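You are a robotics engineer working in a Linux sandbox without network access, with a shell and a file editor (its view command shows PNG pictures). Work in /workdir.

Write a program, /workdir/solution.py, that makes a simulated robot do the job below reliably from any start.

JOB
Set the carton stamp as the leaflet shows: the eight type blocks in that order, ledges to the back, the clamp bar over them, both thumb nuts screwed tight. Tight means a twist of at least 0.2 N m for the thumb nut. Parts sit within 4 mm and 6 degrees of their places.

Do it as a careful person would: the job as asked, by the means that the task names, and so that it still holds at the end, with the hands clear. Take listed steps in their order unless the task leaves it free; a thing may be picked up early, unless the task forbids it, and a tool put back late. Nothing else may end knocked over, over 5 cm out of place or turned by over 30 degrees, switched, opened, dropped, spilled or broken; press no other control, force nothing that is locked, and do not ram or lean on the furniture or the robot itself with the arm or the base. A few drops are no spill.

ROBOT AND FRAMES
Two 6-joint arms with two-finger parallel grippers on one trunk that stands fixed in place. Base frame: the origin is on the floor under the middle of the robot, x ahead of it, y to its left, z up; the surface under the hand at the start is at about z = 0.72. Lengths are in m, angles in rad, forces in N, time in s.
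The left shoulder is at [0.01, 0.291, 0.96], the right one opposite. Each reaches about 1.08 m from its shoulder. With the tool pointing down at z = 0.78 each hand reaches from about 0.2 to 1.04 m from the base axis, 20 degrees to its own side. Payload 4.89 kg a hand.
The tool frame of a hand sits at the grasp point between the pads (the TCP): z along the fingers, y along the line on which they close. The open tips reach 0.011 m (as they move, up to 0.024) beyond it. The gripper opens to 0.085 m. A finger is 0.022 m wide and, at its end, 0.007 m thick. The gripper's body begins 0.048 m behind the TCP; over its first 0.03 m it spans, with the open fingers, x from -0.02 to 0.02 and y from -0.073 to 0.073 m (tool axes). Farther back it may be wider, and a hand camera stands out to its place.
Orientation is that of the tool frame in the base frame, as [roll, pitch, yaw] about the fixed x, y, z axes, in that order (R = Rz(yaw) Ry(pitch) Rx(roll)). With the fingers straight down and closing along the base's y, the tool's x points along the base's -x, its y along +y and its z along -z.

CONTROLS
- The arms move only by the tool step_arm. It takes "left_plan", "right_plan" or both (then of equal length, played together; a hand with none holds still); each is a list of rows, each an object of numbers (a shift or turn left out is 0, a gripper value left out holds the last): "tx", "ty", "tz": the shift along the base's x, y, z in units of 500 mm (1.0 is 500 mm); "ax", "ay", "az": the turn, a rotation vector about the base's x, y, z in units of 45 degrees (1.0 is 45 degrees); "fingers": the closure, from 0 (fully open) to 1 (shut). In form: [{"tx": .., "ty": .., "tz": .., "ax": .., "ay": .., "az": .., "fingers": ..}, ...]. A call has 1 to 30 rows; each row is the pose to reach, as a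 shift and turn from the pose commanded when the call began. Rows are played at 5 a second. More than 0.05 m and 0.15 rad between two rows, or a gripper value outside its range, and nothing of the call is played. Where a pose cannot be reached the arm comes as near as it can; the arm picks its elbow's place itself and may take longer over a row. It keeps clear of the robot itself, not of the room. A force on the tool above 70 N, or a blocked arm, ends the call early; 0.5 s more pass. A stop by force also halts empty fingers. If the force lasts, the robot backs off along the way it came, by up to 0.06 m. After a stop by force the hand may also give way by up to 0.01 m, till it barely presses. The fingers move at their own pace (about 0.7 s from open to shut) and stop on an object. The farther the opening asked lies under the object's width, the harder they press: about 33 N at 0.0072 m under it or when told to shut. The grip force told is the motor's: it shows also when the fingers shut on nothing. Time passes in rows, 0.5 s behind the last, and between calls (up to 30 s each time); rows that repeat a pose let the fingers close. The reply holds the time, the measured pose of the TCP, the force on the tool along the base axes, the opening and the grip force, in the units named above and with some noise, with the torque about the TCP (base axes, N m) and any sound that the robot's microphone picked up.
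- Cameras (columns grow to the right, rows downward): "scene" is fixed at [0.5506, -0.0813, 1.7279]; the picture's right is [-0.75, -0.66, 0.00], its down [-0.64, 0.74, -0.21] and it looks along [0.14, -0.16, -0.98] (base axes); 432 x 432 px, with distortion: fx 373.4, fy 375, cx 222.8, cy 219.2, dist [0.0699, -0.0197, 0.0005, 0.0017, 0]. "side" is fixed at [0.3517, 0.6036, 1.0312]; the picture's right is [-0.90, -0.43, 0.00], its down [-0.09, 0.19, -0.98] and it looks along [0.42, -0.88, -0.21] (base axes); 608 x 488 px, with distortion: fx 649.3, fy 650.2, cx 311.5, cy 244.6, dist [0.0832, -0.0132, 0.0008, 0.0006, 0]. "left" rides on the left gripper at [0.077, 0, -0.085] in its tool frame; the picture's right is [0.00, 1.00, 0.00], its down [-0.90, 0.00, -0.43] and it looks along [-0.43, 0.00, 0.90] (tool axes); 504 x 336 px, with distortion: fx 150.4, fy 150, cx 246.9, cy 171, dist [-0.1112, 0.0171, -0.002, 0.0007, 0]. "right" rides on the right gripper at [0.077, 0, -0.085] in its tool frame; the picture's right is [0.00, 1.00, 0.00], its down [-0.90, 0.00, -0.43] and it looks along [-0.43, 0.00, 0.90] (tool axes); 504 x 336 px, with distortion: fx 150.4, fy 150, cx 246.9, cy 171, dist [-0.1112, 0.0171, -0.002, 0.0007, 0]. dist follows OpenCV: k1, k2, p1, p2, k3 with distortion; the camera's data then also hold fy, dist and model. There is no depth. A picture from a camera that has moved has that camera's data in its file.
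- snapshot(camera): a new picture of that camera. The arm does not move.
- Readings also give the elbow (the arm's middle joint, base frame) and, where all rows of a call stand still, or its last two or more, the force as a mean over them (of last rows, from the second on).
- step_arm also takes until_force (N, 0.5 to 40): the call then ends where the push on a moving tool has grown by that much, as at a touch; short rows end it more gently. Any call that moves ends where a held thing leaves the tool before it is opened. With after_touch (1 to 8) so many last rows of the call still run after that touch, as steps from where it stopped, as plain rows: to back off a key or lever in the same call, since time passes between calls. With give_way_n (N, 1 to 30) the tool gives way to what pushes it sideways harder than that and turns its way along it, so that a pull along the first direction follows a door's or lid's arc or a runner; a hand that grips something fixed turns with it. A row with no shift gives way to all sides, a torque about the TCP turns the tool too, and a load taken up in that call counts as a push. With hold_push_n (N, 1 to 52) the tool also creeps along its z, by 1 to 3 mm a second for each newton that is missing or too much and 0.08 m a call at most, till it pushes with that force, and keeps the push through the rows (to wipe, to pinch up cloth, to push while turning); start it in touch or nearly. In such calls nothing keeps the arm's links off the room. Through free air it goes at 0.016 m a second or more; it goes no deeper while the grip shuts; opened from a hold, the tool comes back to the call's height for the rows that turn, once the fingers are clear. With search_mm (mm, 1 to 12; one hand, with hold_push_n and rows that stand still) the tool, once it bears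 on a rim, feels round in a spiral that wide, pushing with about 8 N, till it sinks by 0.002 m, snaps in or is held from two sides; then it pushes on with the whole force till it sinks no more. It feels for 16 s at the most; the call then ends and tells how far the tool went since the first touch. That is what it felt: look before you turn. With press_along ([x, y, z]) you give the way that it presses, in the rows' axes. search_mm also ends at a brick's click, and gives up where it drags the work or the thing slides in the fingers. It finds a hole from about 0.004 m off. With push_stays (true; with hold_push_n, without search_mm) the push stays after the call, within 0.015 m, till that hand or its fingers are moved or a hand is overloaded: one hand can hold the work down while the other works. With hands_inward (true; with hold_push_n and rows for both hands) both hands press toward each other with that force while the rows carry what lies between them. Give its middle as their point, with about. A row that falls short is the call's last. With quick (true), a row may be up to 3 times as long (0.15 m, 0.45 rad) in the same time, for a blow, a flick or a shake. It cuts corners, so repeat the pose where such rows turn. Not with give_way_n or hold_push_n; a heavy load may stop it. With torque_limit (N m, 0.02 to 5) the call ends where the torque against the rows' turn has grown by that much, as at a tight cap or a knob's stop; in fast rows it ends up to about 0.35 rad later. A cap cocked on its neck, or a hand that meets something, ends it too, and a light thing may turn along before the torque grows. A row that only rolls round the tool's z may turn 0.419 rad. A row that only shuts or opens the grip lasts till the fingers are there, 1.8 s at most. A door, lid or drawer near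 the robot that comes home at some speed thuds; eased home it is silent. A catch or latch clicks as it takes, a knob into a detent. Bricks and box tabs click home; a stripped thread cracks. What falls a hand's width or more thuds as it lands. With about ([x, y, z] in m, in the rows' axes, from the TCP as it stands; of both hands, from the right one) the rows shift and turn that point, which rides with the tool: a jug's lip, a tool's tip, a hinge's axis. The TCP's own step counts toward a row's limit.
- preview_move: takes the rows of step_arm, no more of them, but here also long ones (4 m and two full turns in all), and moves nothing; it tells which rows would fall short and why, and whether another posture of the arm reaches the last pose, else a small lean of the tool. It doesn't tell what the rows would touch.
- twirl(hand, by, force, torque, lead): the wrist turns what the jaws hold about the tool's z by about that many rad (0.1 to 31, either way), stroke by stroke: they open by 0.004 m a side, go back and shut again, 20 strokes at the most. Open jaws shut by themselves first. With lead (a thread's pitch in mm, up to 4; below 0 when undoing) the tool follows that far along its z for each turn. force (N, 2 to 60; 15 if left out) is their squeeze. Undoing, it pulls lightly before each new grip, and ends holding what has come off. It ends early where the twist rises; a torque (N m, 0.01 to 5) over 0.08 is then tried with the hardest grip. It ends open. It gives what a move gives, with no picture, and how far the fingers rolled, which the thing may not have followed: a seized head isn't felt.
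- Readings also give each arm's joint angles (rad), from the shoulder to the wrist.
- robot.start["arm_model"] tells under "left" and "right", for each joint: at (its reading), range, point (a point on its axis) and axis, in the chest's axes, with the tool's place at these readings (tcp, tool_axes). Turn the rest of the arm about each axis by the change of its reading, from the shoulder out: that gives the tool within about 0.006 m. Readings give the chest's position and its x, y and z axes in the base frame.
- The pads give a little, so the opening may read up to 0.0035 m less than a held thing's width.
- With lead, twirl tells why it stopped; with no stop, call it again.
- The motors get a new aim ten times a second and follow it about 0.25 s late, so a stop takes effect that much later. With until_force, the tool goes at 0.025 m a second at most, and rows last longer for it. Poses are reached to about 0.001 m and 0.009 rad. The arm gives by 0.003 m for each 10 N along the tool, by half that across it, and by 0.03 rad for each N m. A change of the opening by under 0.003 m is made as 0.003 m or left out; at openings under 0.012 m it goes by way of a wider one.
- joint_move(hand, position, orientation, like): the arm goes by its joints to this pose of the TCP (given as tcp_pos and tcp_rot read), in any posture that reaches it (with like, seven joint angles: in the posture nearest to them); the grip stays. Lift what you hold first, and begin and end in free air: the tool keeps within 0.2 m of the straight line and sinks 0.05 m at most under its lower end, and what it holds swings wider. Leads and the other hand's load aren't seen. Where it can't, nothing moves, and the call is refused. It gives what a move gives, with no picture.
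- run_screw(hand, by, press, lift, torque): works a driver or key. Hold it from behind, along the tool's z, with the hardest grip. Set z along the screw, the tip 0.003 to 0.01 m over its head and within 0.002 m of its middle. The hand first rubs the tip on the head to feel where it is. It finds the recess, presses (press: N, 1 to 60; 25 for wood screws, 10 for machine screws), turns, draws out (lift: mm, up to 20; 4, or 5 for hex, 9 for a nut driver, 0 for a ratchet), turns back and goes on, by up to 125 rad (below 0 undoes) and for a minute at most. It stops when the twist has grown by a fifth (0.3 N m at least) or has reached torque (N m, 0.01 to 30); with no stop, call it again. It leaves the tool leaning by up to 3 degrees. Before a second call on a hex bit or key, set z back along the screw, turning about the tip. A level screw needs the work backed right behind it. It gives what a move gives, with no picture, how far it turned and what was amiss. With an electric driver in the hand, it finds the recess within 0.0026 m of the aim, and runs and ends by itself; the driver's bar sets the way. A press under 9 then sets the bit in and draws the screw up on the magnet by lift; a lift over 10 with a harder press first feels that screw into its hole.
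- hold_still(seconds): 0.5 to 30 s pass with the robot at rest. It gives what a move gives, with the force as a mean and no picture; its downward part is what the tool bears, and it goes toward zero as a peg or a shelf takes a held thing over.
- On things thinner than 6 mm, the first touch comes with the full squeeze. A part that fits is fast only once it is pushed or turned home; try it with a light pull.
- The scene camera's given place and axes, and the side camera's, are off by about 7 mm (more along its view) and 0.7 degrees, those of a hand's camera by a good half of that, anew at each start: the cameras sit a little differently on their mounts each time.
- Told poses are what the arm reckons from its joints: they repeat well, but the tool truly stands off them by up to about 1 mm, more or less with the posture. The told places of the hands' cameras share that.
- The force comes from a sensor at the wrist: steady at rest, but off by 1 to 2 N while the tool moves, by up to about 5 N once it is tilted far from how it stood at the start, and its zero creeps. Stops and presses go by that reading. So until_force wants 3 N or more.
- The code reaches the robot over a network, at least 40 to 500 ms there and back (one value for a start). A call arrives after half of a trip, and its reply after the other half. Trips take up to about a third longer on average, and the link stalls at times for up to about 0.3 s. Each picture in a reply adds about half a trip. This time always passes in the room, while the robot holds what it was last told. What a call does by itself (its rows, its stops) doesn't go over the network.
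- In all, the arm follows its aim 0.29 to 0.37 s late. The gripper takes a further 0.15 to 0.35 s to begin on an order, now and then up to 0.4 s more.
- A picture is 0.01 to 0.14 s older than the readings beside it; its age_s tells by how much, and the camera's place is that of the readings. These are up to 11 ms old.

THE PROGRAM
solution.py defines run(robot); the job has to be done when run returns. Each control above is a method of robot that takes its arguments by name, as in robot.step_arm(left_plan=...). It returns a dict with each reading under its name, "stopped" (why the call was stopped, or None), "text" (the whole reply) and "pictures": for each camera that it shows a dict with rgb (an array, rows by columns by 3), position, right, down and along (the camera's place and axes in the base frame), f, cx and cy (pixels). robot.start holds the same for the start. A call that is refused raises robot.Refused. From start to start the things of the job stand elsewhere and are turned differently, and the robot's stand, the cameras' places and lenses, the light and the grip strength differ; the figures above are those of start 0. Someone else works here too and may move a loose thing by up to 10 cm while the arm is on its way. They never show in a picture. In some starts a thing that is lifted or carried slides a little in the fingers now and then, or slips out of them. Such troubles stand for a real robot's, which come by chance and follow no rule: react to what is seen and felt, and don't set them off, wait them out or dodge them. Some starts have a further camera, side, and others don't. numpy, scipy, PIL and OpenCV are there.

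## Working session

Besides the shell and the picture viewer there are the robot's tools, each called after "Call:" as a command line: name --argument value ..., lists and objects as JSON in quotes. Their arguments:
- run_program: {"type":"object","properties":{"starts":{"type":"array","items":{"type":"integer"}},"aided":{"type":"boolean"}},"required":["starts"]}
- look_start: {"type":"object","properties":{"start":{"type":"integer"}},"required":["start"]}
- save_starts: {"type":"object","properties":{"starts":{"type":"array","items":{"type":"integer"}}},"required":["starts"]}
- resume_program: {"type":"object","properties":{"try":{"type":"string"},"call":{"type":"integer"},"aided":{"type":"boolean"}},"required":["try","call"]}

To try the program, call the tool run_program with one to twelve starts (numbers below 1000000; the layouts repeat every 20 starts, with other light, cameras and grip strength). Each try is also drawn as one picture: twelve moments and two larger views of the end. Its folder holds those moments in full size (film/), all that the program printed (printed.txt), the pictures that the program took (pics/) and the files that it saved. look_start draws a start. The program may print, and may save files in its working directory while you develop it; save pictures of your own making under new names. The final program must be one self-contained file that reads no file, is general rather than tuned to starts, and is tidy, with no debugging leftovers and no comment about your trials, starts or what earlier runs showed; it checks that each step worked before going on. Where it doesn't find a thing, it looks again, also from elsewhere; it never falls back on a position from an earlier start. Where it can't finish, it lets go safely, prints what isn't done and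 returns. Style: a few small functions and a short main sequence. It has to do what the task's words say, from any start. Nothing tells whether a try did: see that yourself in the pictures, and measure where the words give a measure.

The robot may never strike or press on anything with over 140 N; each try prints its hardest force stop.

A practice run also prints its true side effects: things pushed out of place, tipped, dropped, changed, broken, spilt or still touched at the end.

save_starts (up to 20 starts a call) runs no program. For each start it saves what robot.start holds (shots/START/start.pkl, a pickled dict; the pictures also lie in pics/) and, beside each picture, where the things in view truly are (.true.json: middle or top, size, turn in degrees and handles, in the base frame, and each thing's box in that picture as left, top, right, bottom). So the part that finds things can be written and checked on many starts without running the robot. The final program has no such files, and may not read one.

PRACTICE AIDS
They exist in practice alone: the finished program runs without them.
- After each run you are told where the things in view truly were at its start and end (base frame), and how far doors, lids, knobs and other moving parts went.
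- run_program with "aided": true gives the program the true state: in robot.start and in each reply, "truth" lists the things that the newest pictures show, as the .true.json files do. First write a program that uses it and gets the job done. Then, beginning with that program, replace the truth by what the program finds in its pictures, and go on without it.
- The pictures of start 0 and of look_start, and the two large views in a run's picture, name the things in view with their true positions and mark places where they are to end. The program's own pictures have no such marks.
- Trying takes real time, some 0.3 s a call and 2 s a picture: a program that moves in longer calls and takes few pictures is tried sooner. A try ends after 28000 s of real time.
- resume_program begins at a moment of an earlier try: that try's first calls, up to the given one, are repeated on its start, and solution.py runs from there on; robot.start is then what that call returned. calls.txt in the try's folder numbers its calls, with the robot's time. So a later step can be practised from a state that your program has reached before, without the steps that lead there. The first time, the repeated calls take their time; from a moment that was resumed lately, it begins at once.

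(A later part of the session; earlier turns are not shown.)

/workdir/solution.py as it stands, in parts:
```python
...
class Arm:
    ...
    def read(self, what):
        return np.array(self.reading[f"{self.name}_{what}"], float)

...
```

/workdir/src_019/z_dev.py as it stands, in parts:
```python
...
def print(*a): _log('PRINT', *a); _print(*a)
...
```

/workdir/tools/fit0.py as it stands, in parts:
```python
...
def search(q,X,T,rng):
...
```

```bash
cd /workdir; ls runs/020_start30 | head; ls runs/020_start30/pics | wc -l; head -c 900 runs/020_start30/calls.txt; echo; grep -n "twirl" runs/020_start*/calls.txt | cut -c1-220
```

```text
calls.txt
film
film.png
pics
printed.txt
solution.py
784
1 2.4 s step_arm
2 5.3 s step_arm
3 5.6 s snapshot
4 8.5 s step_arm
5 8.8 s snapshot
6 11.3 s step_arm
7 11.6 s snapshot
8 14.3 s step_arm
9 14.6 s snapshot
10 18.9 s step_arm
11 19.2 s snapshot
12 21.9 s step_arm
13 22.1 s snapshot
14 29.0 s step_arm
15 29.3 s snapshot
16 32.2 s step_arm
17 32.5 s snapshot
18 38.4 s step_arm
19 42.3 s step_arm
20 42.6 s snapshot
21 45.0 s step_arm
22 45.3 s snapshot
23 48.1 s step_arm
24 48.4 s snapshot
25 52.6 s step_arm
26 52.9 s snapshot
27 55.6 s step_arm
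28 55.9 s snapshot
29 62.8 s step_arm
30 63.1 s snapshot
31 65.9 s step_arm
32 66.2 s snapshot
33 72.2 s step_arm
34 72.5 s snapshot
35 75.6 s step_arm
36 75.8 s snapshot
37 78.9 s step_arm
38 79.2 s snapshot
39 82.1 s step_arm
40 82.4 s snapshot
41 85.5 s step_arm
42 85.8 s snapshot
43 88.9 s step_arm
44 89.1 s snapshot
45 92.0 s step_arm
46 92.3 s snapshot
47 95.4 s step_arm
48 95.7 s snapshot
49
runs/020_start20/calls.txt:772:772 1642.2 s twirl
runs/020_start20/calls.txt:773:773 1694.1 s twirl
runs/020_start20/calls.txt:774:774 1708.5 s twirl
runs/020_start20/calls.txt:780:780 1737.9 s twirl
runs/020_start27/calls.txt:770:770 1585.3 s twirl
runs/020_start27/calls.txt:779:779 1617.8 s twirl
runs/020_start28/calls.txt:755:755 1562.8 s twirl
runs/020_start28/calls.txt:763:763 1593.7 s twirl
runs/020_start29/calls.txt:806:806 1773.5 s twirl
runs/020_start29/calls.txt:813:813 1804.5 s twirl
runs/020_start30/calls.txt:1074:1074 2333.8 s twirl
runs/020_start30/calls.txt:1084:1084 2369.3 s twirl
runs/020_start31/calls.txt:741:741 1604.8 s twirl
runs/020_start31/calls.txt:747:747 1634.7 s twirl
runs/020_start35/calls.txt:938:938 1962.7 s twirl
runs/020_start35/calls.txt:945:945 1995.2 s twirl
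runs/020_start36/calls.txt:892:892 1866.2 s twirl
runs/020_start36/calls.txt:898:898 1896.4 s twirl
runs/020_start38/calls.txt:725:725 1644.8 s twirl
runs/020_start38/calls.txt:732:732 1676.4 s twirl
runs/020_start59/calls.txt:805:805 1564.5 s twirl
runs/020_start59/calls.txt:812:812 1593.8 s twirl
```

View /workdir/runs/020_start30/film.png

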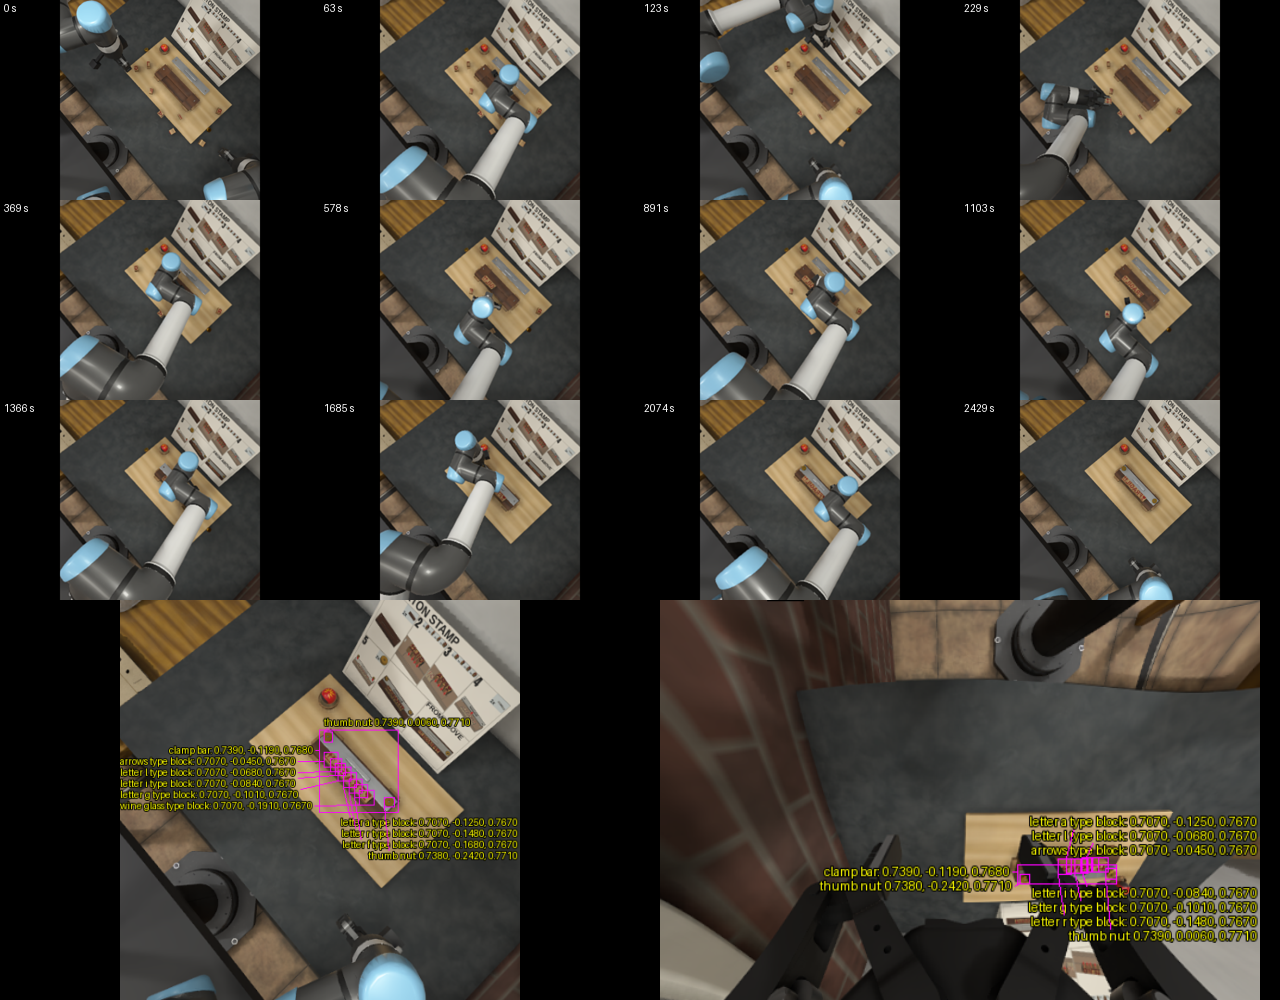

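```bash
cd /workdir; ls runs/020_start30/pics | sed -n '1,6p'; python - <<'E'
import json,glob,numpy as np
fs=sorted(f for f in glob.glob('runs/020_start30/pics/*.json') if 'true' not in f)
print(len(fs)); print(json.load(open(fs[-1])).keys())
calls=[l.split() for l in open('runs/020_start30/calls.txt')]
snaps=[(c[0],c[1]) for c in calls if c[3]=='snapshot']
print(len(snaps))
E
```

```text
000_left.json
000_left.png
000_right.json
000_right.png
000_scene.json
000_scene.png
392
dict_keys(['position', 'right', 'down', 'along', 'f', 'cx', 'cy', 'fy', 'dist', 'model', 'age_s'])
388
```

```bash
cd /workdir; python - <<'E'
import json,glob,numpy as np,os
fs=sorted(f for f in glob.glob('runs/020_start30/pics/*.json') if 'true' not in f)[4:]
calls=[l.split() for l in open('runs/020_start30/calls.txt')]
snaps=[(c[0],c[1]) for c in calls if c[3]=='snapshot']
out=[]
for f,(c,t) in zip(fs,snaps):
    if 1480<float(t)<2060:
        j=json.load(open(f)); p=np.array(j['position'])
        out.append('%s c%s (%.0f,%.0f,%.0f)'%(os.path.basename(f)[:5],c,-(p[1]+.118)*1000,(p[0]-.725)*1000,(p[2]-.759)*1000))
print(' | '.join(out))
E
```

```text
710_r c693 (10,123,139) | 712_r c698 (-70,14,154) | 715_l c700 (-356,116,139) | 717_l c702 (-378,-23,136) | 719_l c708 (-245,-75,139) | 721_l c710 (-230,61,155) | 723_l c712 (-254,30,126) | 731_l c714 (67,-243,137) | 733_l c716 (68,-333,135) | 735_l c718 (67,-287,137) | 742_r c720 (-91,-284,139) | 744_r c722 (51,-306,133) | 746_r c724 (100,-175,139) | 748_r c729 (-36,-159,154) | 750_r c731 (-6,-296,106) | 755_r c733 (-124,-18,158) | 757_r c739 (-123,-108,158) | 759_r c741 (-124,-63,159) | 765_r c743 (-208,35,139) | 767_r c745 (-173,-73,135) | 769_r c747 (-34,-49,138) | 772_r c753 (-88,74,154) | 774_r c755 (192,17,139) | 776_r c757 (241,-117,134)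 | 778_r c759 (381,-94,139) | 780_r c761 (327,31,154) | 782_r c763 (238,-39,119) | 787_r c765 (-0,-288,109) | 789_r c767 (1,-378,109) | 791_r c769 (-1,-333,108) | 797_r c771 (-109,-229,139) | 799_r c773 (0,-321,134) | 801_r c775 (110,-231,139) | 803_r c777 (0,-150,153) | 805_r c783 (29,-292,106) | 812_r c785 (-72,-244,139) | 814_r c787 (68,-268,134) | 816_r c789 (119,-135,138) | 818_r c791 (-17,-121,154) | 820_r c793 (-208,35,139) | 822_r c795 (-172,-71,134) | 824_r c797 (-34,-50,139) | 826_r c799 (-88,75,154) | 828_r c801 (-133,-187,139) | 830_r c803 (-83,-320,134) | 832_r c805 (57,-298,139) | 834_r c807 (3,-174,154) | 836_r c813 (48,-243,109) | 842_r c815 (-110,-203,139) | 844_r c817 (0,-293,133) | 846_r c819 (110,-203,140) | 848_r c821 (0,-123,154) | 850_r c823 (-207,34,139) | 853_r c825 (-173,-73,135) | 855_r c827 (-33,-49,138) | 857_r c829 (-89,75,154) | 859_r c831 (-124,-126,139) | 861_r c833 (-74,-259,134) | 863_r c835 (66,-236,139) | 865_r c837 (11,-113,154) | 867_r c839 (20,-308,57) | 873_r c841 (-53,-88,139) | 875_r c843 (-76,-228,135) | 877_r c846 (57,-279,138) | 879_r c848 (71,-142,155) | 881_r c850 (55,89,149) | 883_r c852 (176,89,149) | 885_r c854 (296,89,148) | 887_r c856 (297,-5,150) | 889_r c858 (175,-6,148) | 891_r c860 (56,-4,149) | 893_r c862 (55,-101,149) | 895_r c864 (177,-100,149) | 897_r c866 (296,-101,148) | 900_r c868 (295,-196,149) | 902_r c870 (175,-194,150) | 904_r c872 (56,-195,149) | 907_l c874 (-54,90,150) | 909_l c876 (-175,91,150) | 911_l c879 (-296,91,150) | 913_l c881 (-295,-4,150) | 915_l c883 (-175,-4,150) | 917_l c885 (-55,-5,149) | 919_l c887 (-56,-100,149) | 921_l c895 (-176,-99,150) | 923_l c897 (-296,-98,150) | 925_l c899 (-295,-194,150) | 927_l c901 (-176,-194,149) | 929_l c903 (-55,-195,150) | 931_l c905 (-171,-86,140) | 933_l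 c907 (-38,-35,135) | 935_l c909 (-60,105,140) | 937_l c911 (-185,50,154) | 940_r c913 (-102,-203,139) | 942_r c915 (38,-227,133) | 944_r c917 (88,-93,139) | 946_r c919 (-47,-79,154) | 949_r c924 (59,-167,119) | 957_r c926 (-58,-241,139) | 959_r c928 (74,-190,135) | 961_r c935 (52,-50,139) | 963_r c937 (-72,-105,154) | 965_r c939 (-23,-32,140) | 967_r c941 (-73,101,134)
```

```bash
cd /workdir; python - <<'E'
import cv2,glob,numpy as np
ids=[799,805,830,836,861,867,875,942,949,957,959,961]
ims=[]
for i in ids:
    im=cv2.imread(glob.glob('runs/020_start30/pics/%d_*.png'%i)[0])[30:300,80:420]
    im=cv2.resize(im,None,fx=1.1,fy=1.1); cv2.putText(im,str(i),(5,20),0,.7,(0,255,255),2); ims.append(im)
cv2.imwrite('view/s30.png',np.vstack([np.hstack(ims[k:k+4]) for k in (0,4,8)]))
E
sed -n '783,786p;812,816p;838,842p;922,927p' runs/020_start30/calls.txt | tr '\n' ';'; echo; sed -n '805,813p;836,843p;867,874p;949,958p' runs/020_start30/calls.txt | tr '\n' ';'
```

```text
783 1666.6 s snapshot;784 1669.7 s step_arm;785 1670.0 s snapshot;786 1673.0 s step_arm;812 1730.8 s step_arm;813 1731.1 s snapshot;814 1734.2 s step_arm;815 1734.5 s snapshot;816 1737.5 s step_arm;838 1775.8 s step_arm;839 1776.0 s snapshot;840 1779.1 s step_arm;841 1779.4 s snapshot;842 1782.5 s step_arm;922 1941.2 s step_arm;923 1944.9 s step_arm;924 1945.2 s snapshot;925 1947.7 s step_arm;926 1948.0 s snapshot;927 1949.8 s step_arm;
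805 1706.2 s snapshot;806 1715.7 s step_arm;807 1715.9 s snapshot;808 1717.8 s step_arm;809 1721.3 s step_arm;810 1723.2 s step_arm;811 1727.7 s step_arm;812 1730.8 s step_arm;813 1731.1 s snapshot;836 1772.6 s step_arm;837 1772.9 s snapshot;838 1775.8 s step_arm;839 1776.0 s snapshot;840 1779.1 s step_arm;841 1779.4 s snapshot;842 1782.5 s step_arm;843 1782.8 s snapshot;867 1829.2 s step_arm;868 1829.5 s snapshot;869 1836.3 s step_arm;870 1836.5 s snapshot;871 1839.6 s step_arm;872 1839.9 s snapshot;873 1843.0 s step_arm;874 1843.3 s snapshot;949 1991.3 s step_arm;950 1992.8 s step_arm;951 1994.3 s step_arm;952 1995.8 s step_arm;953 1997.7 s step_arm;954 2005.1 s step_arm;955 2007.7 s step_arm;956 2011.5 s step_arm;957 2013.0 s step_arm;958 2014.5 s step_arm;
```

View /workdir/view/s30.png

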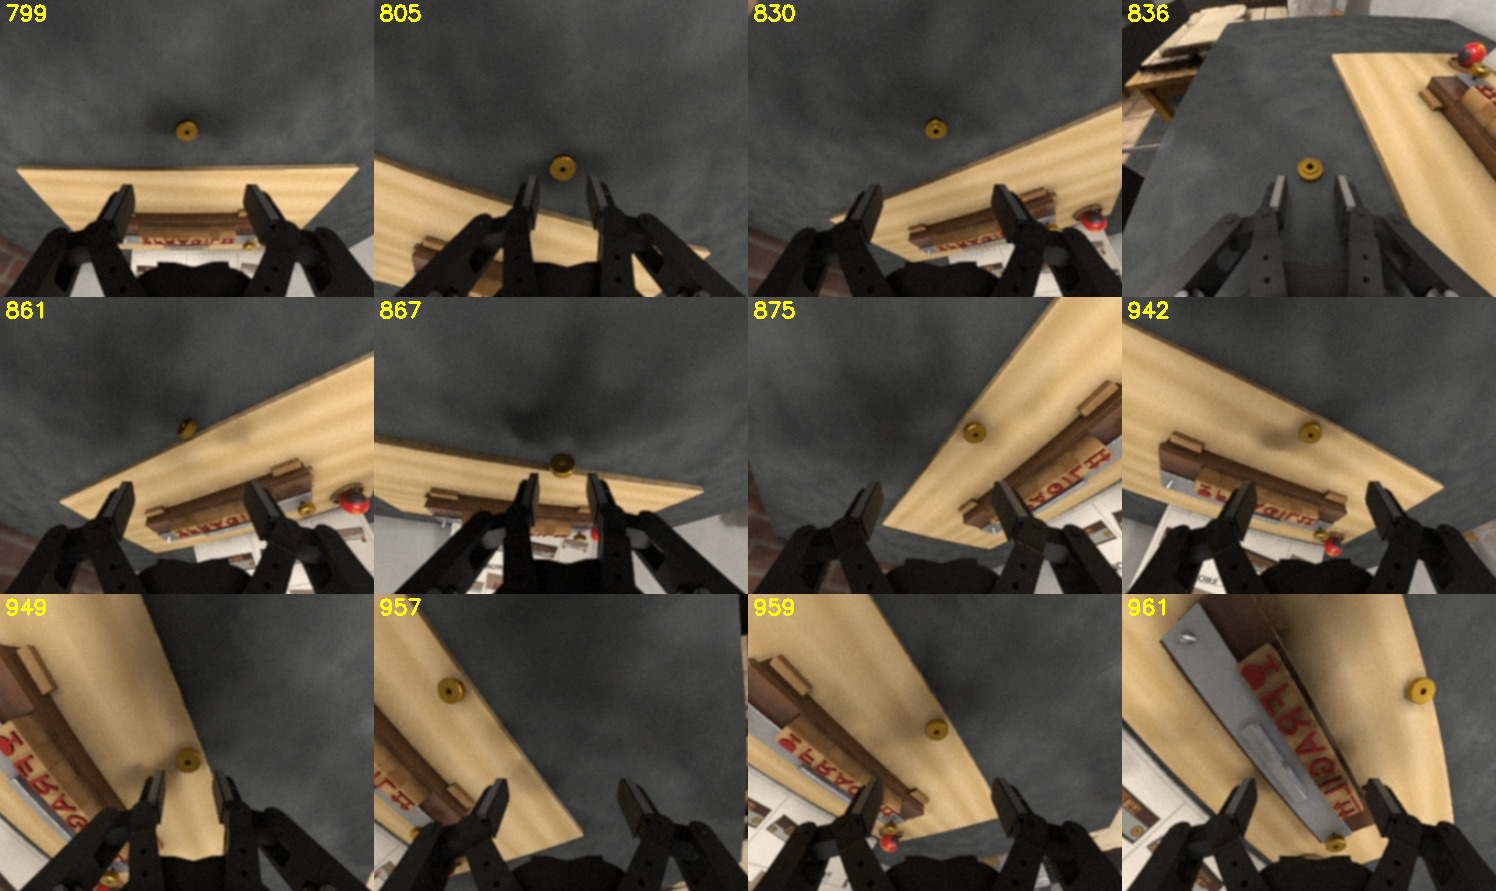

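Call:
run_program --starts '[1001,2002,3003,4004,5005,6006,7012,8013,9014,10017,11010,12015]'

```text
start 1001: the program ran to its end; ended at 1767 s after 735 calls; force stops 0; side effects: none; picture: runs/021_start1001/film.png
truly, at the start (base frame, m): arrows type block middle [0.648, 0.025, 0.747], turned 58.0 degrees; letter l type block middle [0.787, 0.207, 0.747], turned 38.0 degrees; letter i type block middle [0.644, -0.311, 0.747], turned -70.0 degrees; letter g type block middle [0.595, 0.152, 0.735], turned 143.0 degrees; letter a type block middle [0.734, -0.291, 0.747], turned -70.0 degrees; letter r type block middle [0.689, -0.227, 0.747], turned -84.0 degrees; letter f type block middle [0.732, 0.143, 0.747], turned -34.0 degrees; wine glass type block middle [0.633, -0.08, 0.747], turned 19.0 degrees; clamp bar middle [0.885, -0.068, 0.74], turned -90.0 degrees; thumb nut middle [0.78, 0.147, 0.738], turned -90.0 degrees; thumb nut middle [0.808, -0.316, 0.738], turned 146.0 degrees; stamp block middle [0.775, -0.068, 0.754], turned -90.0 degrees; type work board middle [0.78, -0.068, 0.731], turned -90.0 degrees; rubber ball middle [0.88, 0.152, 0.754], turned -90.0 degrees
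truly, at the end (base frame, m): arrows type block middle [0.758, 0.006, 0.767], turned -90.0 degrees; letter l type block middle [0.758, -0.017, 0.767], turned -90.0 degrees; letter i type block middle [0.758, -0.033, 0.767], turned -90.0 degrees; letter g type block middle [0.758, -0.05, 0.767], turned -90.0 degrees; letter a type block middle [0.758, -0.074, 0.767], turned -90.0 degrees; letter r type block middle [0.758, -0.097, 0.767], turned -90.0 degrees; letter f type block middle [0.758, -0.117, 0.767], turned -90.0 degrees; wine glass type block middle [0.758, -0.14, 0.767], turned -90.0 degrees; clamp bar middle [0.791, -0.067, 0.768], turned -90.0 degrees; thumb nut middle [0.79, 0.057, 0.771], turned -136.0 degrees; thumb nut middle [0.79, -0.191, 0.771], turned 137.0 degrees
L: the part slipped out of the fingers; looking again
A: the part slipped out of the fingers; looking again
The stamp is set.

start 2002: the program ran to its end; ended at 1615 s after 773 calls; force stops 0; side effects: none; picture: runs/021_start2002/film.png
truly, at the start (base frame, m): arrows type block middle [0.823, -0.364, 0.747], turned -159.0 degrees; letter l type block middle [0.697, 0.081, 0.747], turned 10.0 degrees; letter i type block middle [0.921, -0.373, 0.747], turned 157.0 degrees; letter g type block middle [0.729, 0.148, 0.747], turned -160.0 degrees; letter a type block middle [0.702, -0.13, 0.747], turned 7.0 degrees; letter r type block middle [0.675, -0.381, 0.747], turned 20.0 degrees; letter f type block middle [0.74, 0.0, 0.747], turned -143.0 degrees; wine glass type block middle [0.634, -0.181, 0.733], turned 123.0 degrees; clamp bar middle [0.944, -0.192, 0.74], turned 79.0 degrees; thumb nut middle [0.848, 0.175, 0.733], turned -177.0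 degrees; thumb nut middle [0.828, -0.292, 0.738], turned -19.0 degrees; stamp block middle [0.825, -0.118, 0.754], turned -90.0 degrees; type work board middle [0.83, -0.118, 0.731], turned -90.0 degrees
truly, at the end (base frame, m): arrows type block middle [0.808, -0.045, 0.767], turned -90.0 degrees; letter l type block middle [0.807, -0.068, 0.767], turned -90.0 degrees; letter i type block middle [0.808, -0.084, 0.767], turned -90.0 degrees; letter g type block middle [0.807, -0.101, 0.767], turned -90.0 degrees; letter a type block middle [0.807, -0.125, 0.767], turned -90.0 degrees; letter r type block middle [0.807, -0.148, 0.767], turned -90.0 degrees; letter f type block middle [0.807, -0.168, 0.767], turned -90.0 degrees; wine glass type block middle [0.807, -0.192, 0.767], turned -92.0 degrees; clamp bar middle [0.84, -0.119, 0.768], turned 90.0 degrees; thumb nut middle [0.84, 0.006, 0.771], turned 73.0 degrees; thumb nut middle [0.839, -0.242, 0.771], turned -44.0 degrees
The stamp is set.

start 3003: the program ran to its end; ended at 1757 s after 723 calls; force stops 0; side effects: none; picture: runs/021_start3003/film.png
truly, at the start (base frame, m): arrows type block middle [0.747, -0.24, 0.747], turned -87.0 degrees; letter l type block middle [0.734, 0.161, 0.747], turned 103.0 degrees; letter i type block middle [0.622, -0.123, 0.747], turned 114.0 degrees; letter g type block middle [0.577, 0.195, 0.735], turned -121.0 degrees; letter a type block middle [0.739, -0.298, 0.747], turned 79.0 degrees; letter r type block middle [0.66, -0.277, 0.747], turned 25.0 degrees; letter f type block middle [0.682, 0.153, 0.747], turned 10.0 degrees; wine glass type block middle [0.701, -0.026, 0.747], turned 167.0 degrees; clamp bar middle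 [0.894, -0.074, 0.74], turned 83.0 degrees; thumb nut middle [0.762, 0.212, 0.738], turned -22.0 degrees; thumb nut middle [0.612, -0.034, 0.732], turned -82.0 degrees; rubber ball middle [0.88, 0.2, 0.754], turned -90.0 degrees; stamp block middle [0.774, -0.02, 0.754], turned -90.0 degrees; type work board middle [0.779, -0.02, 0.731], turned -90.0 degrees
truly, at the end (base frame, m): arrows type block middle [0.758, 0.053, 0.767], turned -90.0 degrees; letter l type block middle [0.758, 0.03, 0.767], turned -90.0 degrees; letter i type block middle [0.757, 0.014, 0.767], turned -90.0 degrees; letter g type block middle [0.758, -0.004, 0.767], turned -90.0 degrees; letter a type block middle [0.757, -0.027, 0.767], turned -90.0 degrees; letter r type block middle [0.758, -0.05, 0.767], turned -90.0 degrees; letter f type block middle [0.758, -0.07, 0.767], turned -90.0 degrees; wine glass type block middle [0.758, -0.093, 0.767], turned -90.0 degrees; clamp bar middle [0.79, -0.021, 0.768], turned 90.0 degrees; thumb nut middle [0.79, 0.104, 0.771], turned -65.0 degrees; thumb nut middle [0.789, -0.144, 0.771], turned -46.0 degrees
nut: it is not where it was; looking again
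The stamp is set.

start 4004: the program ran to its end; ended at 1694 s after 857 calls; force stops 0; side effects: none; picture: runs/021_start4004/film.png
truly, at the start (base frame, m): arrows type block middle [0.632, -0.318, 0.747], turned 171.0 degrees; letter l type block middle [0.604, -0.171, 0.735], turned -3.0 degrees; letter i type block middle [0.76, -0.295, 0.747], turned 58.0 degrees; letter g type block middle [0.605, 0.166, 0.741], turned 90.0 degrees; letter a type block middle [0.732, 0.208, 0.747], turned -108.0 degrees; letter r type block middle [0.693, -0.144, 0.747], turned -87.0 degrees; letter f type block middle [0.658, 0.017, 0.747], turned -84.0 degrees; wine glass type block middle [0.638, -0.115, 0.747], turned -54.0 degrees; clamp bar middle [0.891, -0.21, 0.74], turned 84.0 degrees; thumb nut middle [0.682, 0.09, 0.738], turned -146.0 degrees; thumb nut middle [0.815, -0.329, 0.738], turned 64.0 degrees; stamp block middle [0.775, -0.068, 0.754], turned -90.0 degrees; rubber ball middle [0.88, 0.152, 0.754], turned -90.0 degrees; type work board middle [0.78, -0.068, 0.731], turned -90.0 degrees
truly, at the end (base frame, m): arrows type block middle [0.757, 0.005, 0.767], turned -90.0 degrees; letter l type block middle [0.757, -0.018, 0.767], turned -90.0 degrees; letter i type block middle [0.757, -0.034, 0.767], turned -90.0 degrees; letter g type block middle [0.757, -0.052, 0.767], turned -90.0 degrees; letter a type block middle [0.757, -0.075, 0.767], turned -90.0 degrees; letter r type block middle [0.757, -0.098, 0.767], turned -90.0 degrees; letter f type block middle [0.756, -0.118, 0.767], turned -90.0 degrees; wine glass type block middle [0.756, -0.141, 0.767], turned -90.0 degrees; clamp bar middle [0.789,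 -0.069, 0.768], turned 89.0 degrees; thumb nut middle [0.789, 0.055, 0.771], turned 174.0 degrees; thumb nut middle [0.788, -0.193, 0.771], turned 31.0 degrees
arrows: it is not to be seen; looking again
arrows: the part slipped out of the fingers; looking again
The stamp is set.

start 5005: the program ran to its end; ended at 1698 s after 772 calls; force stops 0; side effects: none; picture: runs/021_start5005/film.png
truly, at the start (base frame, m): arrows type block middle [0.86, -0.347, 0.747], turned -108.0 degrees; letter l type block middle [0.706, -0.183, 0.742], turned -112.0 degrees; letter i type block middle [0.744, 0.049, 0.747], turned 97.0 degrees; letter g type block middle [0.766, 0.174, 0.747], turned -55.0 degrees; letter a type block middle [0.756, 0.112, 0.747], turned -160.0 degrees; letter r type block middle [0.728, -0.097, 0.747], turned 9.0 degrees; letter f type block middle [0.827, 0.21, 0.747], turned 45.0 degrees; wine glass type block middle [0.876, -0.287, 0.747], turned 148.0 degrees; clamp bar middle [0.985, -0.068, 0.74], turned -90.0 degrees; thumb nut middle [0.918, 0.192, 0.738], turned 112.0 degrees; thumb nut middle [0.965, -0.321, 0.738], turned -30.0 degrees; rubber ball middle [0.98, 0.152, 0.754], turned -90.0 degrees; stamp block middle [0.875, -0.068, 0.754], turned -90.0 degrees; type work board middle [0.88, -0.068, 0.731], turned -90.0 degrees
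truly, at the end (base frame, m): arrows type block middle [0.858, 0.006, 0.767], turned -90.0 degrees; letter l type block middle [0.858, -0.017, 0.767], turned -90.0 degrees; letter i type block middle [0.859, -0.033, 0.767], turned -90.0 degrees; letter g type block middle [0.859, -0.051, 0.767], turned -90.0 degrees; letter a type block middle [0.858, -0.074, 0.767], turned -90.0 degrees; letter r type block middle [0.858, -0.097, 0.767], turned -90.0 degrees; letter f type block middle [0.858, -0.117, 0.767], turned -90.0 degrees; wine glass type block middle [0.858, -0.14, 0.767], turned -90.0 degrees; clamp bar middle [0.891, -0.067, 0.768], turned -90.0 degrees; thumb nut middle [0.89, 0.057, 0.771], turned 76.0 degrees; thumb nut middle [0.89, -0.191, 0.771], turned -59.0 degrees
The stamp is set.

start 6006: the program ran to its end; ended at 1613 s after 752 calls; force stops 0; side effects: none; picture: runs/021_start6006/film.png
truly, at the start (base frame, m): arrows type block middle [0.669, 0.027, 0.747], turned -36.0 degrees; letter l type block middle [0.757, 0.169, 0.747], turned 26.0 degrees; letter i type block middle [0.67, -0.063, 0.747], turned 66.0 degrees; letter g type block middle [0.654, 0.218, 0.747], turned -170.0 degrees; letter a type block middle [0.606, -0.06, 0.742], turned 98.0 degrees; letter r type block middle [0.628, -0.191, 0.747], turned -147.0 degrees; letter f type block middle [0.641, 0.148, 0.747], turned 6.0 degrees; wine glass type block middle [0.767, -0.28, 0.747], turned -117.0 degrees; clamp bar middle [0.911, -0.202, 0.74], turned -85.0 degrees; thumb nut middle [0.77, 0.24, 0.738], turned -40.0 degrees; thumb nut middle [0.686, -0.239, 0.738], turned 73.0 degrees; stamp block middle [0.774, -0.02, 0.754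], turned -90.0 degrees; rubber ball middle [0.88, 0.2, 0.754], turned -90.0 degrees; type work board middle [0.779, -0.02, 0.731], turned -90.0 degrees
truly, at the end (base frame, m): arrows type block middle [0.757, 0.054, 0.767], turned -90.0 degrees; letter l type block middle [0.757, 0.031, 0.767], turned -90.0 degrees; letter i type block middle [0.757, 0.016, 0.767], turned -90.0 degrees; letter g type block middle [0.758, -0.002, 0.767], turned -90.0 degrees; letter a type block middle [0.757, -0.026, 0.767], turned -90.0 degrees; letter r type block middle [0.758, -0.048, 0.767], turned -90.0 degrees; letter f type block middle [0.758, -0.069, 0.767], turned -90.0 degrees; wine glass type block middle [0.757, -0.091, 0.767], turned -90.0 degrees; clamp bar middle [0.789, -0.019, 0.768], turned -90.0 degrees; thumb nut middle [0.789, 0.105, 0.771], turned -72.0 degrees; thumb nut middle [0.789, -0.143, 0.771], turned 48.0 degrees
L: it is not where it was; looking again
The stamp is set.

start 7012: the program ran to its end; ended at 1840 s after 844 calls; force stops 0; side effects: none; picture: runs/021_start7012/film.png
truly, at the start (base frame, m): arrows type block middle [0.641, -0.183, 0.747], turned -136.0 degrees; letter l type block middle [0.772, 0.206, 0.747], turned 154.0 degrees; letter i type block middle [0.696, -0.271, 0.747], turned 71.0 degrees; letter g type block middle [0.626, 0.162, 0.747], turned -24.0 degrees; letter a type block middle [0.606, -0.25, 0.742], turned -101.0 degrees; letter r type block middle [0.668, -0.017, 0.747], turned -124.0 degrees; letter f type block middle [0.751, 0.15, 0.747], turned -33.0 degrees; wine glass type block middle [0.701, -0.343, 0.747], turned 37.0 degrees; clamp bar middle [0.904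, -0.14, 0.74], turned -85.0 degrees; thumb nut middle [0.85, 0.225, 0.726], turned -132.0 degrees; thumb nut middle [0.757, -0.333, 0.738], turned -95.0 degrees
truly, at the end (base frame, m): arrows type block middle [0.758, 0.005, 0.767], turned -90.0 degrees; letter l type block middle [0.758, -0.018, 0.767], turned -90.0 degrees; letter i type block middle [0.757, -0.034, 0.767], turned -90.0 degrees; letter g type block middle [0.757, -0.052, 0.767], turned -90.0 degrees; letter a type block middle [0.757, -0.075, 0.767], turned -90.0 degrees; letter r type block middle [0.757, -0.098, 0.767], turned -90.0 degrees; letter f type block middle [0.758, -0.118, 0.767], turned -90.0 degrees; wine glass type block middle [0.757, -0.141, 0.767], turned -90.0 degrees; clamp bar middle [0.79, -0.069, 0.768], turned -90.0 degrees; thumb nut middle [0.79, 0.056, 0.771], turned -175.0 degrees; thumb nut middle [0.789, -0.192, 0.771], turned -115.0 degrees
A: it has moved; looking again
A: it is not where it was; looking again
The stamp is set.

start 8013: the program ran to its end; ended at 1577 s after 772 calls; force stops 0; side effects: none; picture: runs/021_start8013/film.png
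truly, at the start (base frame, m): arrows type block middle [0.842, -0.337, 0.747], turned -3.0 degrees; letter l type block middle [0.829, 0.225, 0.741], turned 180.0 degrees; letter i type block middle [0.733, -0.292, 0.747], turned 78.0 degrees; letter g type block middle [0.661, 0.197, 0.747], turned 1.0 degrees; letter a type block middle [0.676, -0.017, 0.747], turned -59.0 degrees; letter r type block middle [0.662, -0.334, 0.747], turned 73.0 degrees; letter f type block middle [0.661, 0.044, 0.747], turned 28.0 degrees; wine glass type block middle [0.692, -0.211, 0.747], turned 130.0 degrees; clamp bar middle [0.884, -0.051, 0.74], turned 104.0 degrees; thumb nut middle [0.807, 0.161, 0.738], turned -147.0 degrees; thumb nut middle [0.75, -0.343, 0.738], turned -170.0 degrees; rubber ball middle [0.88, 0.152, 0.754], turned -90.0 degrees; stamp block middle [0.775, -0.068, 0.754], turned -90.0 degrees; type work board middle [0.78, -0.068, 0.731], turned -90.0 degrees
truly, at the end (base frame, m): arrows type block middle [0.757, 0.005, 0.767], turned -90.0 degrees; letter l type block middle [0.757, -0.018, 0.767], turned -90.0 degrees; letter i type block middle [0.757, -0.033, 0.767], turned -90.0 degrees; letter g type block middle [0.757, -0.051, 0.767], turned -90.0 degrees; letter a type block middle [0.757, -0.075, 0.767], turned -90.0 degrees; letter r type block middle [0.757, -0.097, 0.767], turned -90.0 degrees; letter f type block middle [0.757, -0.118, 0.767], turned -90.0 degrees; wine glass type block middle [0.757, -0.141, 0.767], turned -90.0 degrees; clamp bar middle [0.789, -0.068, 0.768], turned 90.0 degrees; thumb nut middle [0.789, 0.056, 0.771], turned 166.0 degrees; thumb nut middle [0.789, -0.192, 0.771], turned 173.0 degrees
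G: the part slipped out of the fingers; looking again
The stamp is set.

start 9014: the program ran to its end; ended at 1900 s after 851 calls; force stops 0; side effects: none; picture: runs/021_start9014/film.png
truly, at the start (base frame, m): arrows type block middle [0.741, -0.13, 0.747], turned -89.0 degrees; letter l type block middle [0.637, -0.065, 0.729], turned -66.0 degrees; letter i type block middle [0.714, -0.31, 0.742], turned 157.0 degrees; letter g type block middle [0.633, 0.223, 0.735], turned -128.0 degrees; letter a type block middle [0.631, -0.222, 0.732], turned 55.0 degrees; letter r type block middle [0.729, 0.178, 0.747], turned 104.0 degrees; letter f type block middle [0.737, 0.045, 0.747], turned -59.0 degrees; wine glass type block middle [0.727, -0.011, 0.747], turned 47.0 degrees; clamp bar middle [0.906, -0.147, 0.74], turned -91.0 degrees; thumb nut middle [0.88, 0.295, 0.726], turned -41.0 degrees; thumb nut middle [0.79, -0.313, 0.726], turned 176.0 degrees; stamp block middle [0.824, -0.018, 0.754], turned -90.0 degrees; type work board middle [0.829, -0.018, 0.731], turned -90.0 degrees; rubber ball middle [0.929, 0.202, 0.754], turned -90.0 degrees
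truly, at the end (base frame, m): arrows type block middle [0.807, 0.054, 0.767], turned -90.0 degrees; letter l type block middle [0.806, 0.031, 0.767], turned -90.0 degrees; letter i type block middle [0.806, 0.016, 0.767], turned -90.0 degrees; letter g type block middle [0.806, -0.002, 0.767], turned -90.0 degrees; letter a type block middle [0.806, -0.026, 0.767], turned -90.0 degrees; letter r type block middle [0.806, -0.048, 0.767], turned -90.0 degrees; letter f type block middle [0.806, -0.069, 0.767], turned -90.0 degrees; wine glass type block middle [0.806, -0.091, 0.767], turned -90.0 degrees; clamp bar middle [0.839, -0.02, 0.768], turned -90.0 degrees; thumb nut middle [0.839, 0.105, 0.771], turned 22.0 degrees; thumb nut middle [0.838, -0.143, 0.771], turned 175.0 degrees
The stamp is set.

start 10017: the program ran to its end; ended at 2025 s after 906 calls; force stops 0; side effects: none; picture: runs/021_start10017/film.png
truly, at the start (base frame, m): arrows type block middle [0.776, -0.038, 0.747], turned 65.0 degrees; letter l type block middle [0.683, -0.246, 0.729], turned -33.0 degrees; letter i type block middle [0.919, -0.362, 0.735], turned 102.0 degrees; letter g type block middle [0.792, 0.232, 0.735], turned 176.0 degrees; letter a type block middle [0.83, -0.265, 0.747], turned -37.0 degrees; letter r type block middle [0.786, -0.363, 0.741], turned 159.0 degrees; letter f type block middle [0.706, -0.109, 0.741], turned -136.0 degrees; wine glass type block middle [0.766, -0.098, 0.747], turned -90.0 degrees; clamp bar middle [0.985, -0.068, 0.74], turned -90.0 degrees; thumb nut middle [0.893, 0.222, 0.73], turned 89.0 degrees; thumb nut middle [0.707, -0.2, 0.726], turned 161.0 degrees; stamp block middle [0.875, -0.068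, 0.754], turned -90.0 degrees; type work board middle [0.88, -0.068, 0.731], turned -90.0 degrees; rubber ball middle [0.98, 0.152, 0.754], turned -90.0 degrees
truly, at the end (base frame, m): arrows type block middle [0.859, 0.005, 0.767], turned -90.0 degrees; letter l type block middle [0.858, -0.018, 0.767], turned -90.0 degrees; letter i type block middle [0.858, -0.034, 0.767], turned -90.0 degrees; letter g type block middle [0.858, -0.051, 0.767], turned -90.0 degrees; letter a type block middle [0.858, -0.075, 0.767], turned -90.0 degrees; letter r type block middle [0.858, -0.098, 0.767], turned -90.0 degrees; letter f type block middle [0.858, -0.118, 0.767], turned -90.0 degrees; wine glass type block middle [0.858, -0.141, 0.767], turned -90.0 degrees; clamp bar middle [0.891, -0.069, 0.768], turned -90.0 degrees; thumb nut middle [0.89, 0.056, 0.771], turned -17.0 degrees; thumb nut middle [0.89, -0.192, 0.771], turned 128.0 degrees
arrows: it has moved; looking again
arrows: it is not where it was; looking again
The stamp is set.

start 11010: the program ran to its end; ended at 1807 s after 865 calls; force stops 0; side effects: none; picture: runs/021_start11010/film.png
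truly, at the start (base frame, m): arrows type block middle [0.617, -0.433, 0.738], turned 13.0 degrees; letter l type block middle [0.693, 0.088, 0.747], turned 139.0 degrees; letter i type block middle [0.626, -0.251, 0.747], turned -11.0 degrees; letter g type block middle [0.629, 0.122, 0.747], turned -32.0 degrees; letter a type block middle [0.557, -0.17, 0.735], turned 180.0 degrees; letter r type block middle [0.806, -0.372, 0.747], turned -69.0 degrees; letter f type block middle [0.605, -0.037, 0.747], turned -52.0 degrees; wine glass type block middle [0.54, -0.281, 0.738], turned -102.0 degrees; clamp bar middle [0.835, -0.118, 0.74], turned -90.0 degrees; thumb nut middle [0.752, 0.173, 0.729], turned 175.0 degrees; thumb nut middle [0.696, -0.409, 0.729], turned -89.0 degrees; stamp block middle [0.725, -0.118, 0.754], turned -90.0 degrees; rubber ball middle [0.83, 0.102, 0.754], turned -90.0 degrees; type work board middle [0.73, -0.118, 0.731], turned -90.0 degrees; carton stamp leaflet middle [1.013, -0.069, 0.853], turned -92.0 degrees
truly, at the end (base frame, m): arrows type block middle [0.708, -0.044, 0.767], turned -90.0 degrees; letter l type block middle [0.708, -0.067, 0.767], turned -90.0 degrees; letter i type block middle [0.708, -0.083, 0.767], turned -90.0 degrees; letter g type block middle [0.707, -0.101, 0.767], turned -90.0 degrees; letter a type block middle [0.707, -0.124, 0.767], turned -90.0 degrees; letter r type block middle [0.707, -0.147, 0.767], turned -90.0 degrees; letter f type block middle [0.707, -0.167, 0.767], turned -90.0 degrees; wine glass type block middle [0.707, -0.19, 0.767], turned -90.0 degrees; clamp bar middle [0.74, -0.118, 0.768], turned -90.0 degrees; thumb nut middle [0.74, 0.006, 0.771], turned 99.0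 degrees; thumb nut middle [0.739, -0.242, 0.771], turned -96.0 degrees
G: it has moved; looking again
G: it is not where it was; looking again
The stamp is set.

start 12015: the program ran to its end; ended at 1664 s after 809 calls; force stops 0; side effects: none; picture: runs/021_start12015/film.png
truly, at the start (base frame, m): arrows type block middle [0.622, -0.214, 0.747], turned 79.0 degrees; letter l type block middle [0.586, -0.122, 0.729], turned -175.0 degrees; letter i type block middle [0.834, -0.336, 0.747], turned -72.0 degrees; letter g type block middle [0.588, 0.19, 0.731], turned 163.0 degrees; letter a type block middle [0.698, -0.019, 0.747], turned 109.0 degrees; letter r type block middle [0.701, -0.363, 0.741], turned -169.0 degrees; letter f type block middle [0.704, 0.067, 0.747], turned -23.0 degrees; wine glass type block middle [0.66, -0.134, 0.747], turned 38.0 degrees; clamp bar middle [0.888, -0.11, 0.74], turned 86.0 degrees; thumb nut middle [0.747, 0.211, 0.738], turned -130.0 degrees; thumb nut middle [0.761, -0.358, 0.73], turned 17.0 degrees; stamp block middle [0.775, -0.068, 0.754], turned -90.0 degrees; rubber ball middle [0.88, 0.152, 0.754], turned -90.0 degrees; type work board middle [0.78, -0.068, 0.731], turned -90.0 degrees
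truly, at the end (base frame, m): arrows type block middle [0.757, 0.006, 0.767], turned -90.0 degrees; letter l type block middle [0.757, -0.017, 0.767], turned -90.0 degrees; letter i type block middle [0.758, -0.033, 0.767], turned -90.0 degrees; letter g type block middle [0.758, -0.051, 0.767], turned -90.0 degrees; letter a type block middle [0.757, -0.074, 0.767], turned -90.0 degrees; letter r type block middle [0.757, -0.097, 0.767], turned -90.0 degrees; letter f type block middle [0.758, -0.117, 0.767], turned -90.0 degrees; wine glass type block middle [0.757, -0.14, 0.767], turned -90.0 degrees; clamp bar middle [0.79, -0.068, 0.768], turned 90.0 degrees; thumb nut middle [0.79, 0.056, 0.771], turned -163.0 degrees; thumb nut middle [0.789, -0.192, 0.771], turned 69.0 degrees
The stamp is set.
```

```bash
cd /workdir; cmp solution.py solution_020.py && echo same; python - <<'E'
import glob,itertools,re
T=(0.28,0.28,0.25,0.22,0.22,0.21)
slip=sl=moved=0
for d in sorted(glob.glob('runs/02[01]_start*')):
    calls=[l.split() for l in open(d+'/calls.txt')]
    t=[float(c[1]) for c in calls]
    runs=[list(g) for k,g in itertools.groupby(range(len(calls)),lambda i:calls[i][3]=='twirl') if k]
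    p=open(d+'/printed.txt').read()
    n=p.count('slipped'); slip+=n; sl+=n>0; m=bool(re.search('not where|has moved|not to be seen',p)); moved+=m
    print(d[5:],[(T[len(r)-1],round(t[r[-1]]-t[r[-1]-1])) for r in runs],'slips',n,'refound',m)
print(slip,sl,moved)
E
python - <<'E'
import cv2,glob,numpy as np
fs=sorted(glob.glob('/workdir/runs/021_start12015/pics/*.png'),key=lambda f:int(f.split('/')[-1].split('_')[0]))[-12:]
ims=[cv2.resize(cv2.imread(fs[i])[20:300,50:450],None,fx=1.6,fy=1.6,interpolation=cv2.INTER_CUBIC) for i in (1,5,9,11)]
cv2.imwrite('/workdir/view/end.png',np.vstack([np.hstack(ims[:2]),np.hstack(ims[2:])]))
E
```

```text
same
020_start20 [(0.25, 14), (0.28, 15)] slips 0 refound True
020_start27 [(0.28, 14), (0.28, 14)] slips 0 refound True
020_start28 [(0.28, 15), (0.28, 14)] slips 0 refound True
020_start29 [(0.28, 16), (0.28, 15)] slips 2 refound False
020_start30 [(0.28, 14), (0.28, 14)] slips 5 refound True
020_start31 [(0.28, 14), (0.28, 16)] slips 0 refound False
020_start35 [(0.28, 15), (0.28, 16)] slips 2 refound True
020_start36 [(0.28, 14), (0.28, 16)] slips 0 refound True
020_start38 [(0.28, 14), (0.28, 15)] slips 0 refound False
020_start59 [(0.28, 16), (0.28, 14)] slips 0 refound False
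021_start1001 [(0.28, 16), (0.28, 15)] slips 2 refound False
021_start10017 [(0.28, 15), (0.28, 15)] slips 0 refound True
021_start11010 [(0.28, 15), (0.28, 15)] slips 0 refound True
021_start12015 [(0.28, 14), (0.28, 13)] slips 0 refound False
021_start2002 [(0.28, 15), (0.28, 15)] slips 0 refound False
021_start3003 [(0.28, 18), (0.28, 14)] slips 0 refound True
021_start4004 [(0.28, 15), (0.28, 14)] slips 1 refound True
021_start5005 [(0.28, 15), (0.28, 14)] slips 0 refound False
021_start6006 [(0.25, 40), (0.28, 14)] slips 0 refound True
021_start7012 [(0.28, 14), (0.28, 15)] slips 0 refound True
021_start8013 [(0.28, 16), (0.28, 15)] slips 1 refound False
021_start9014 [(0.28, 16), (0.28, 15)] slips 0 refound False
13 6 12
```

View /workdir/view/end.png

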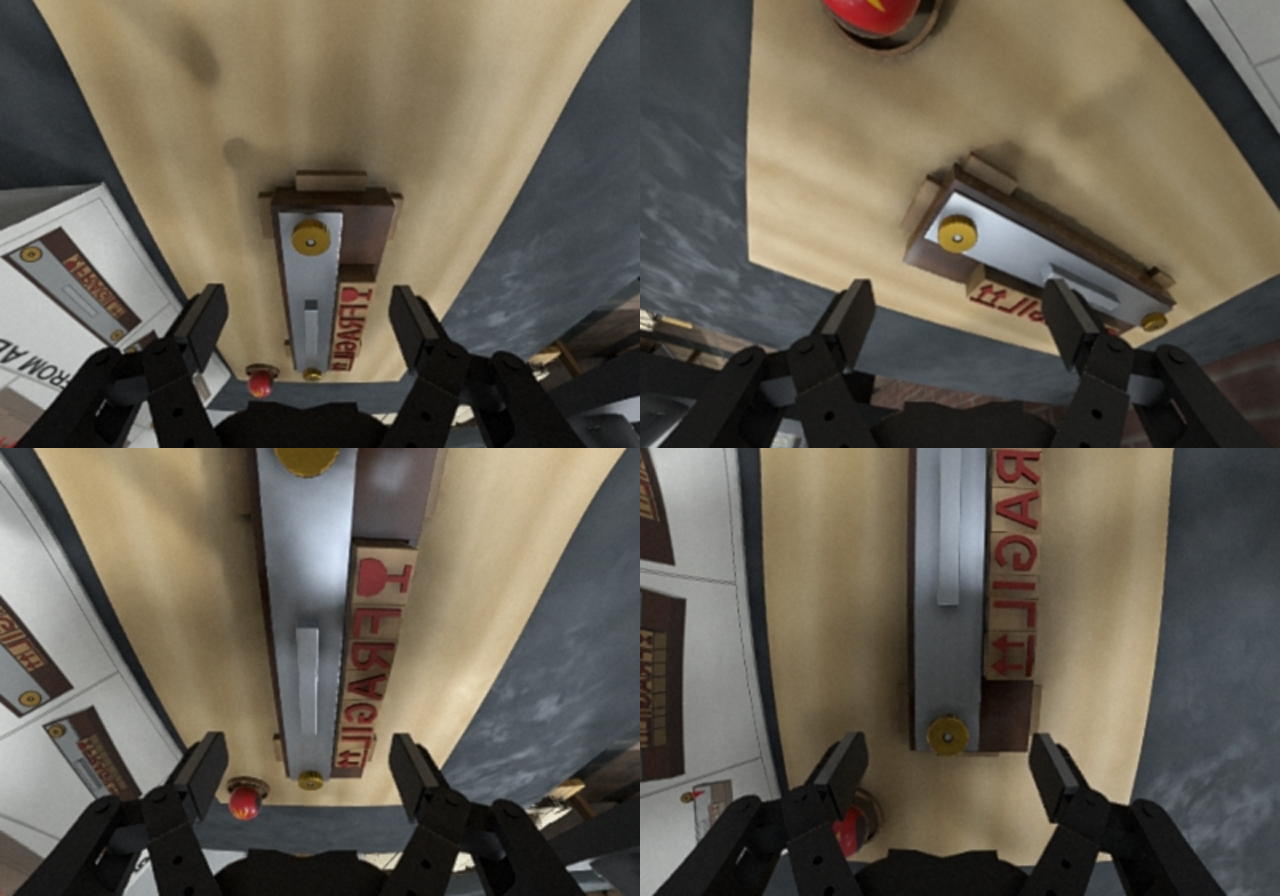

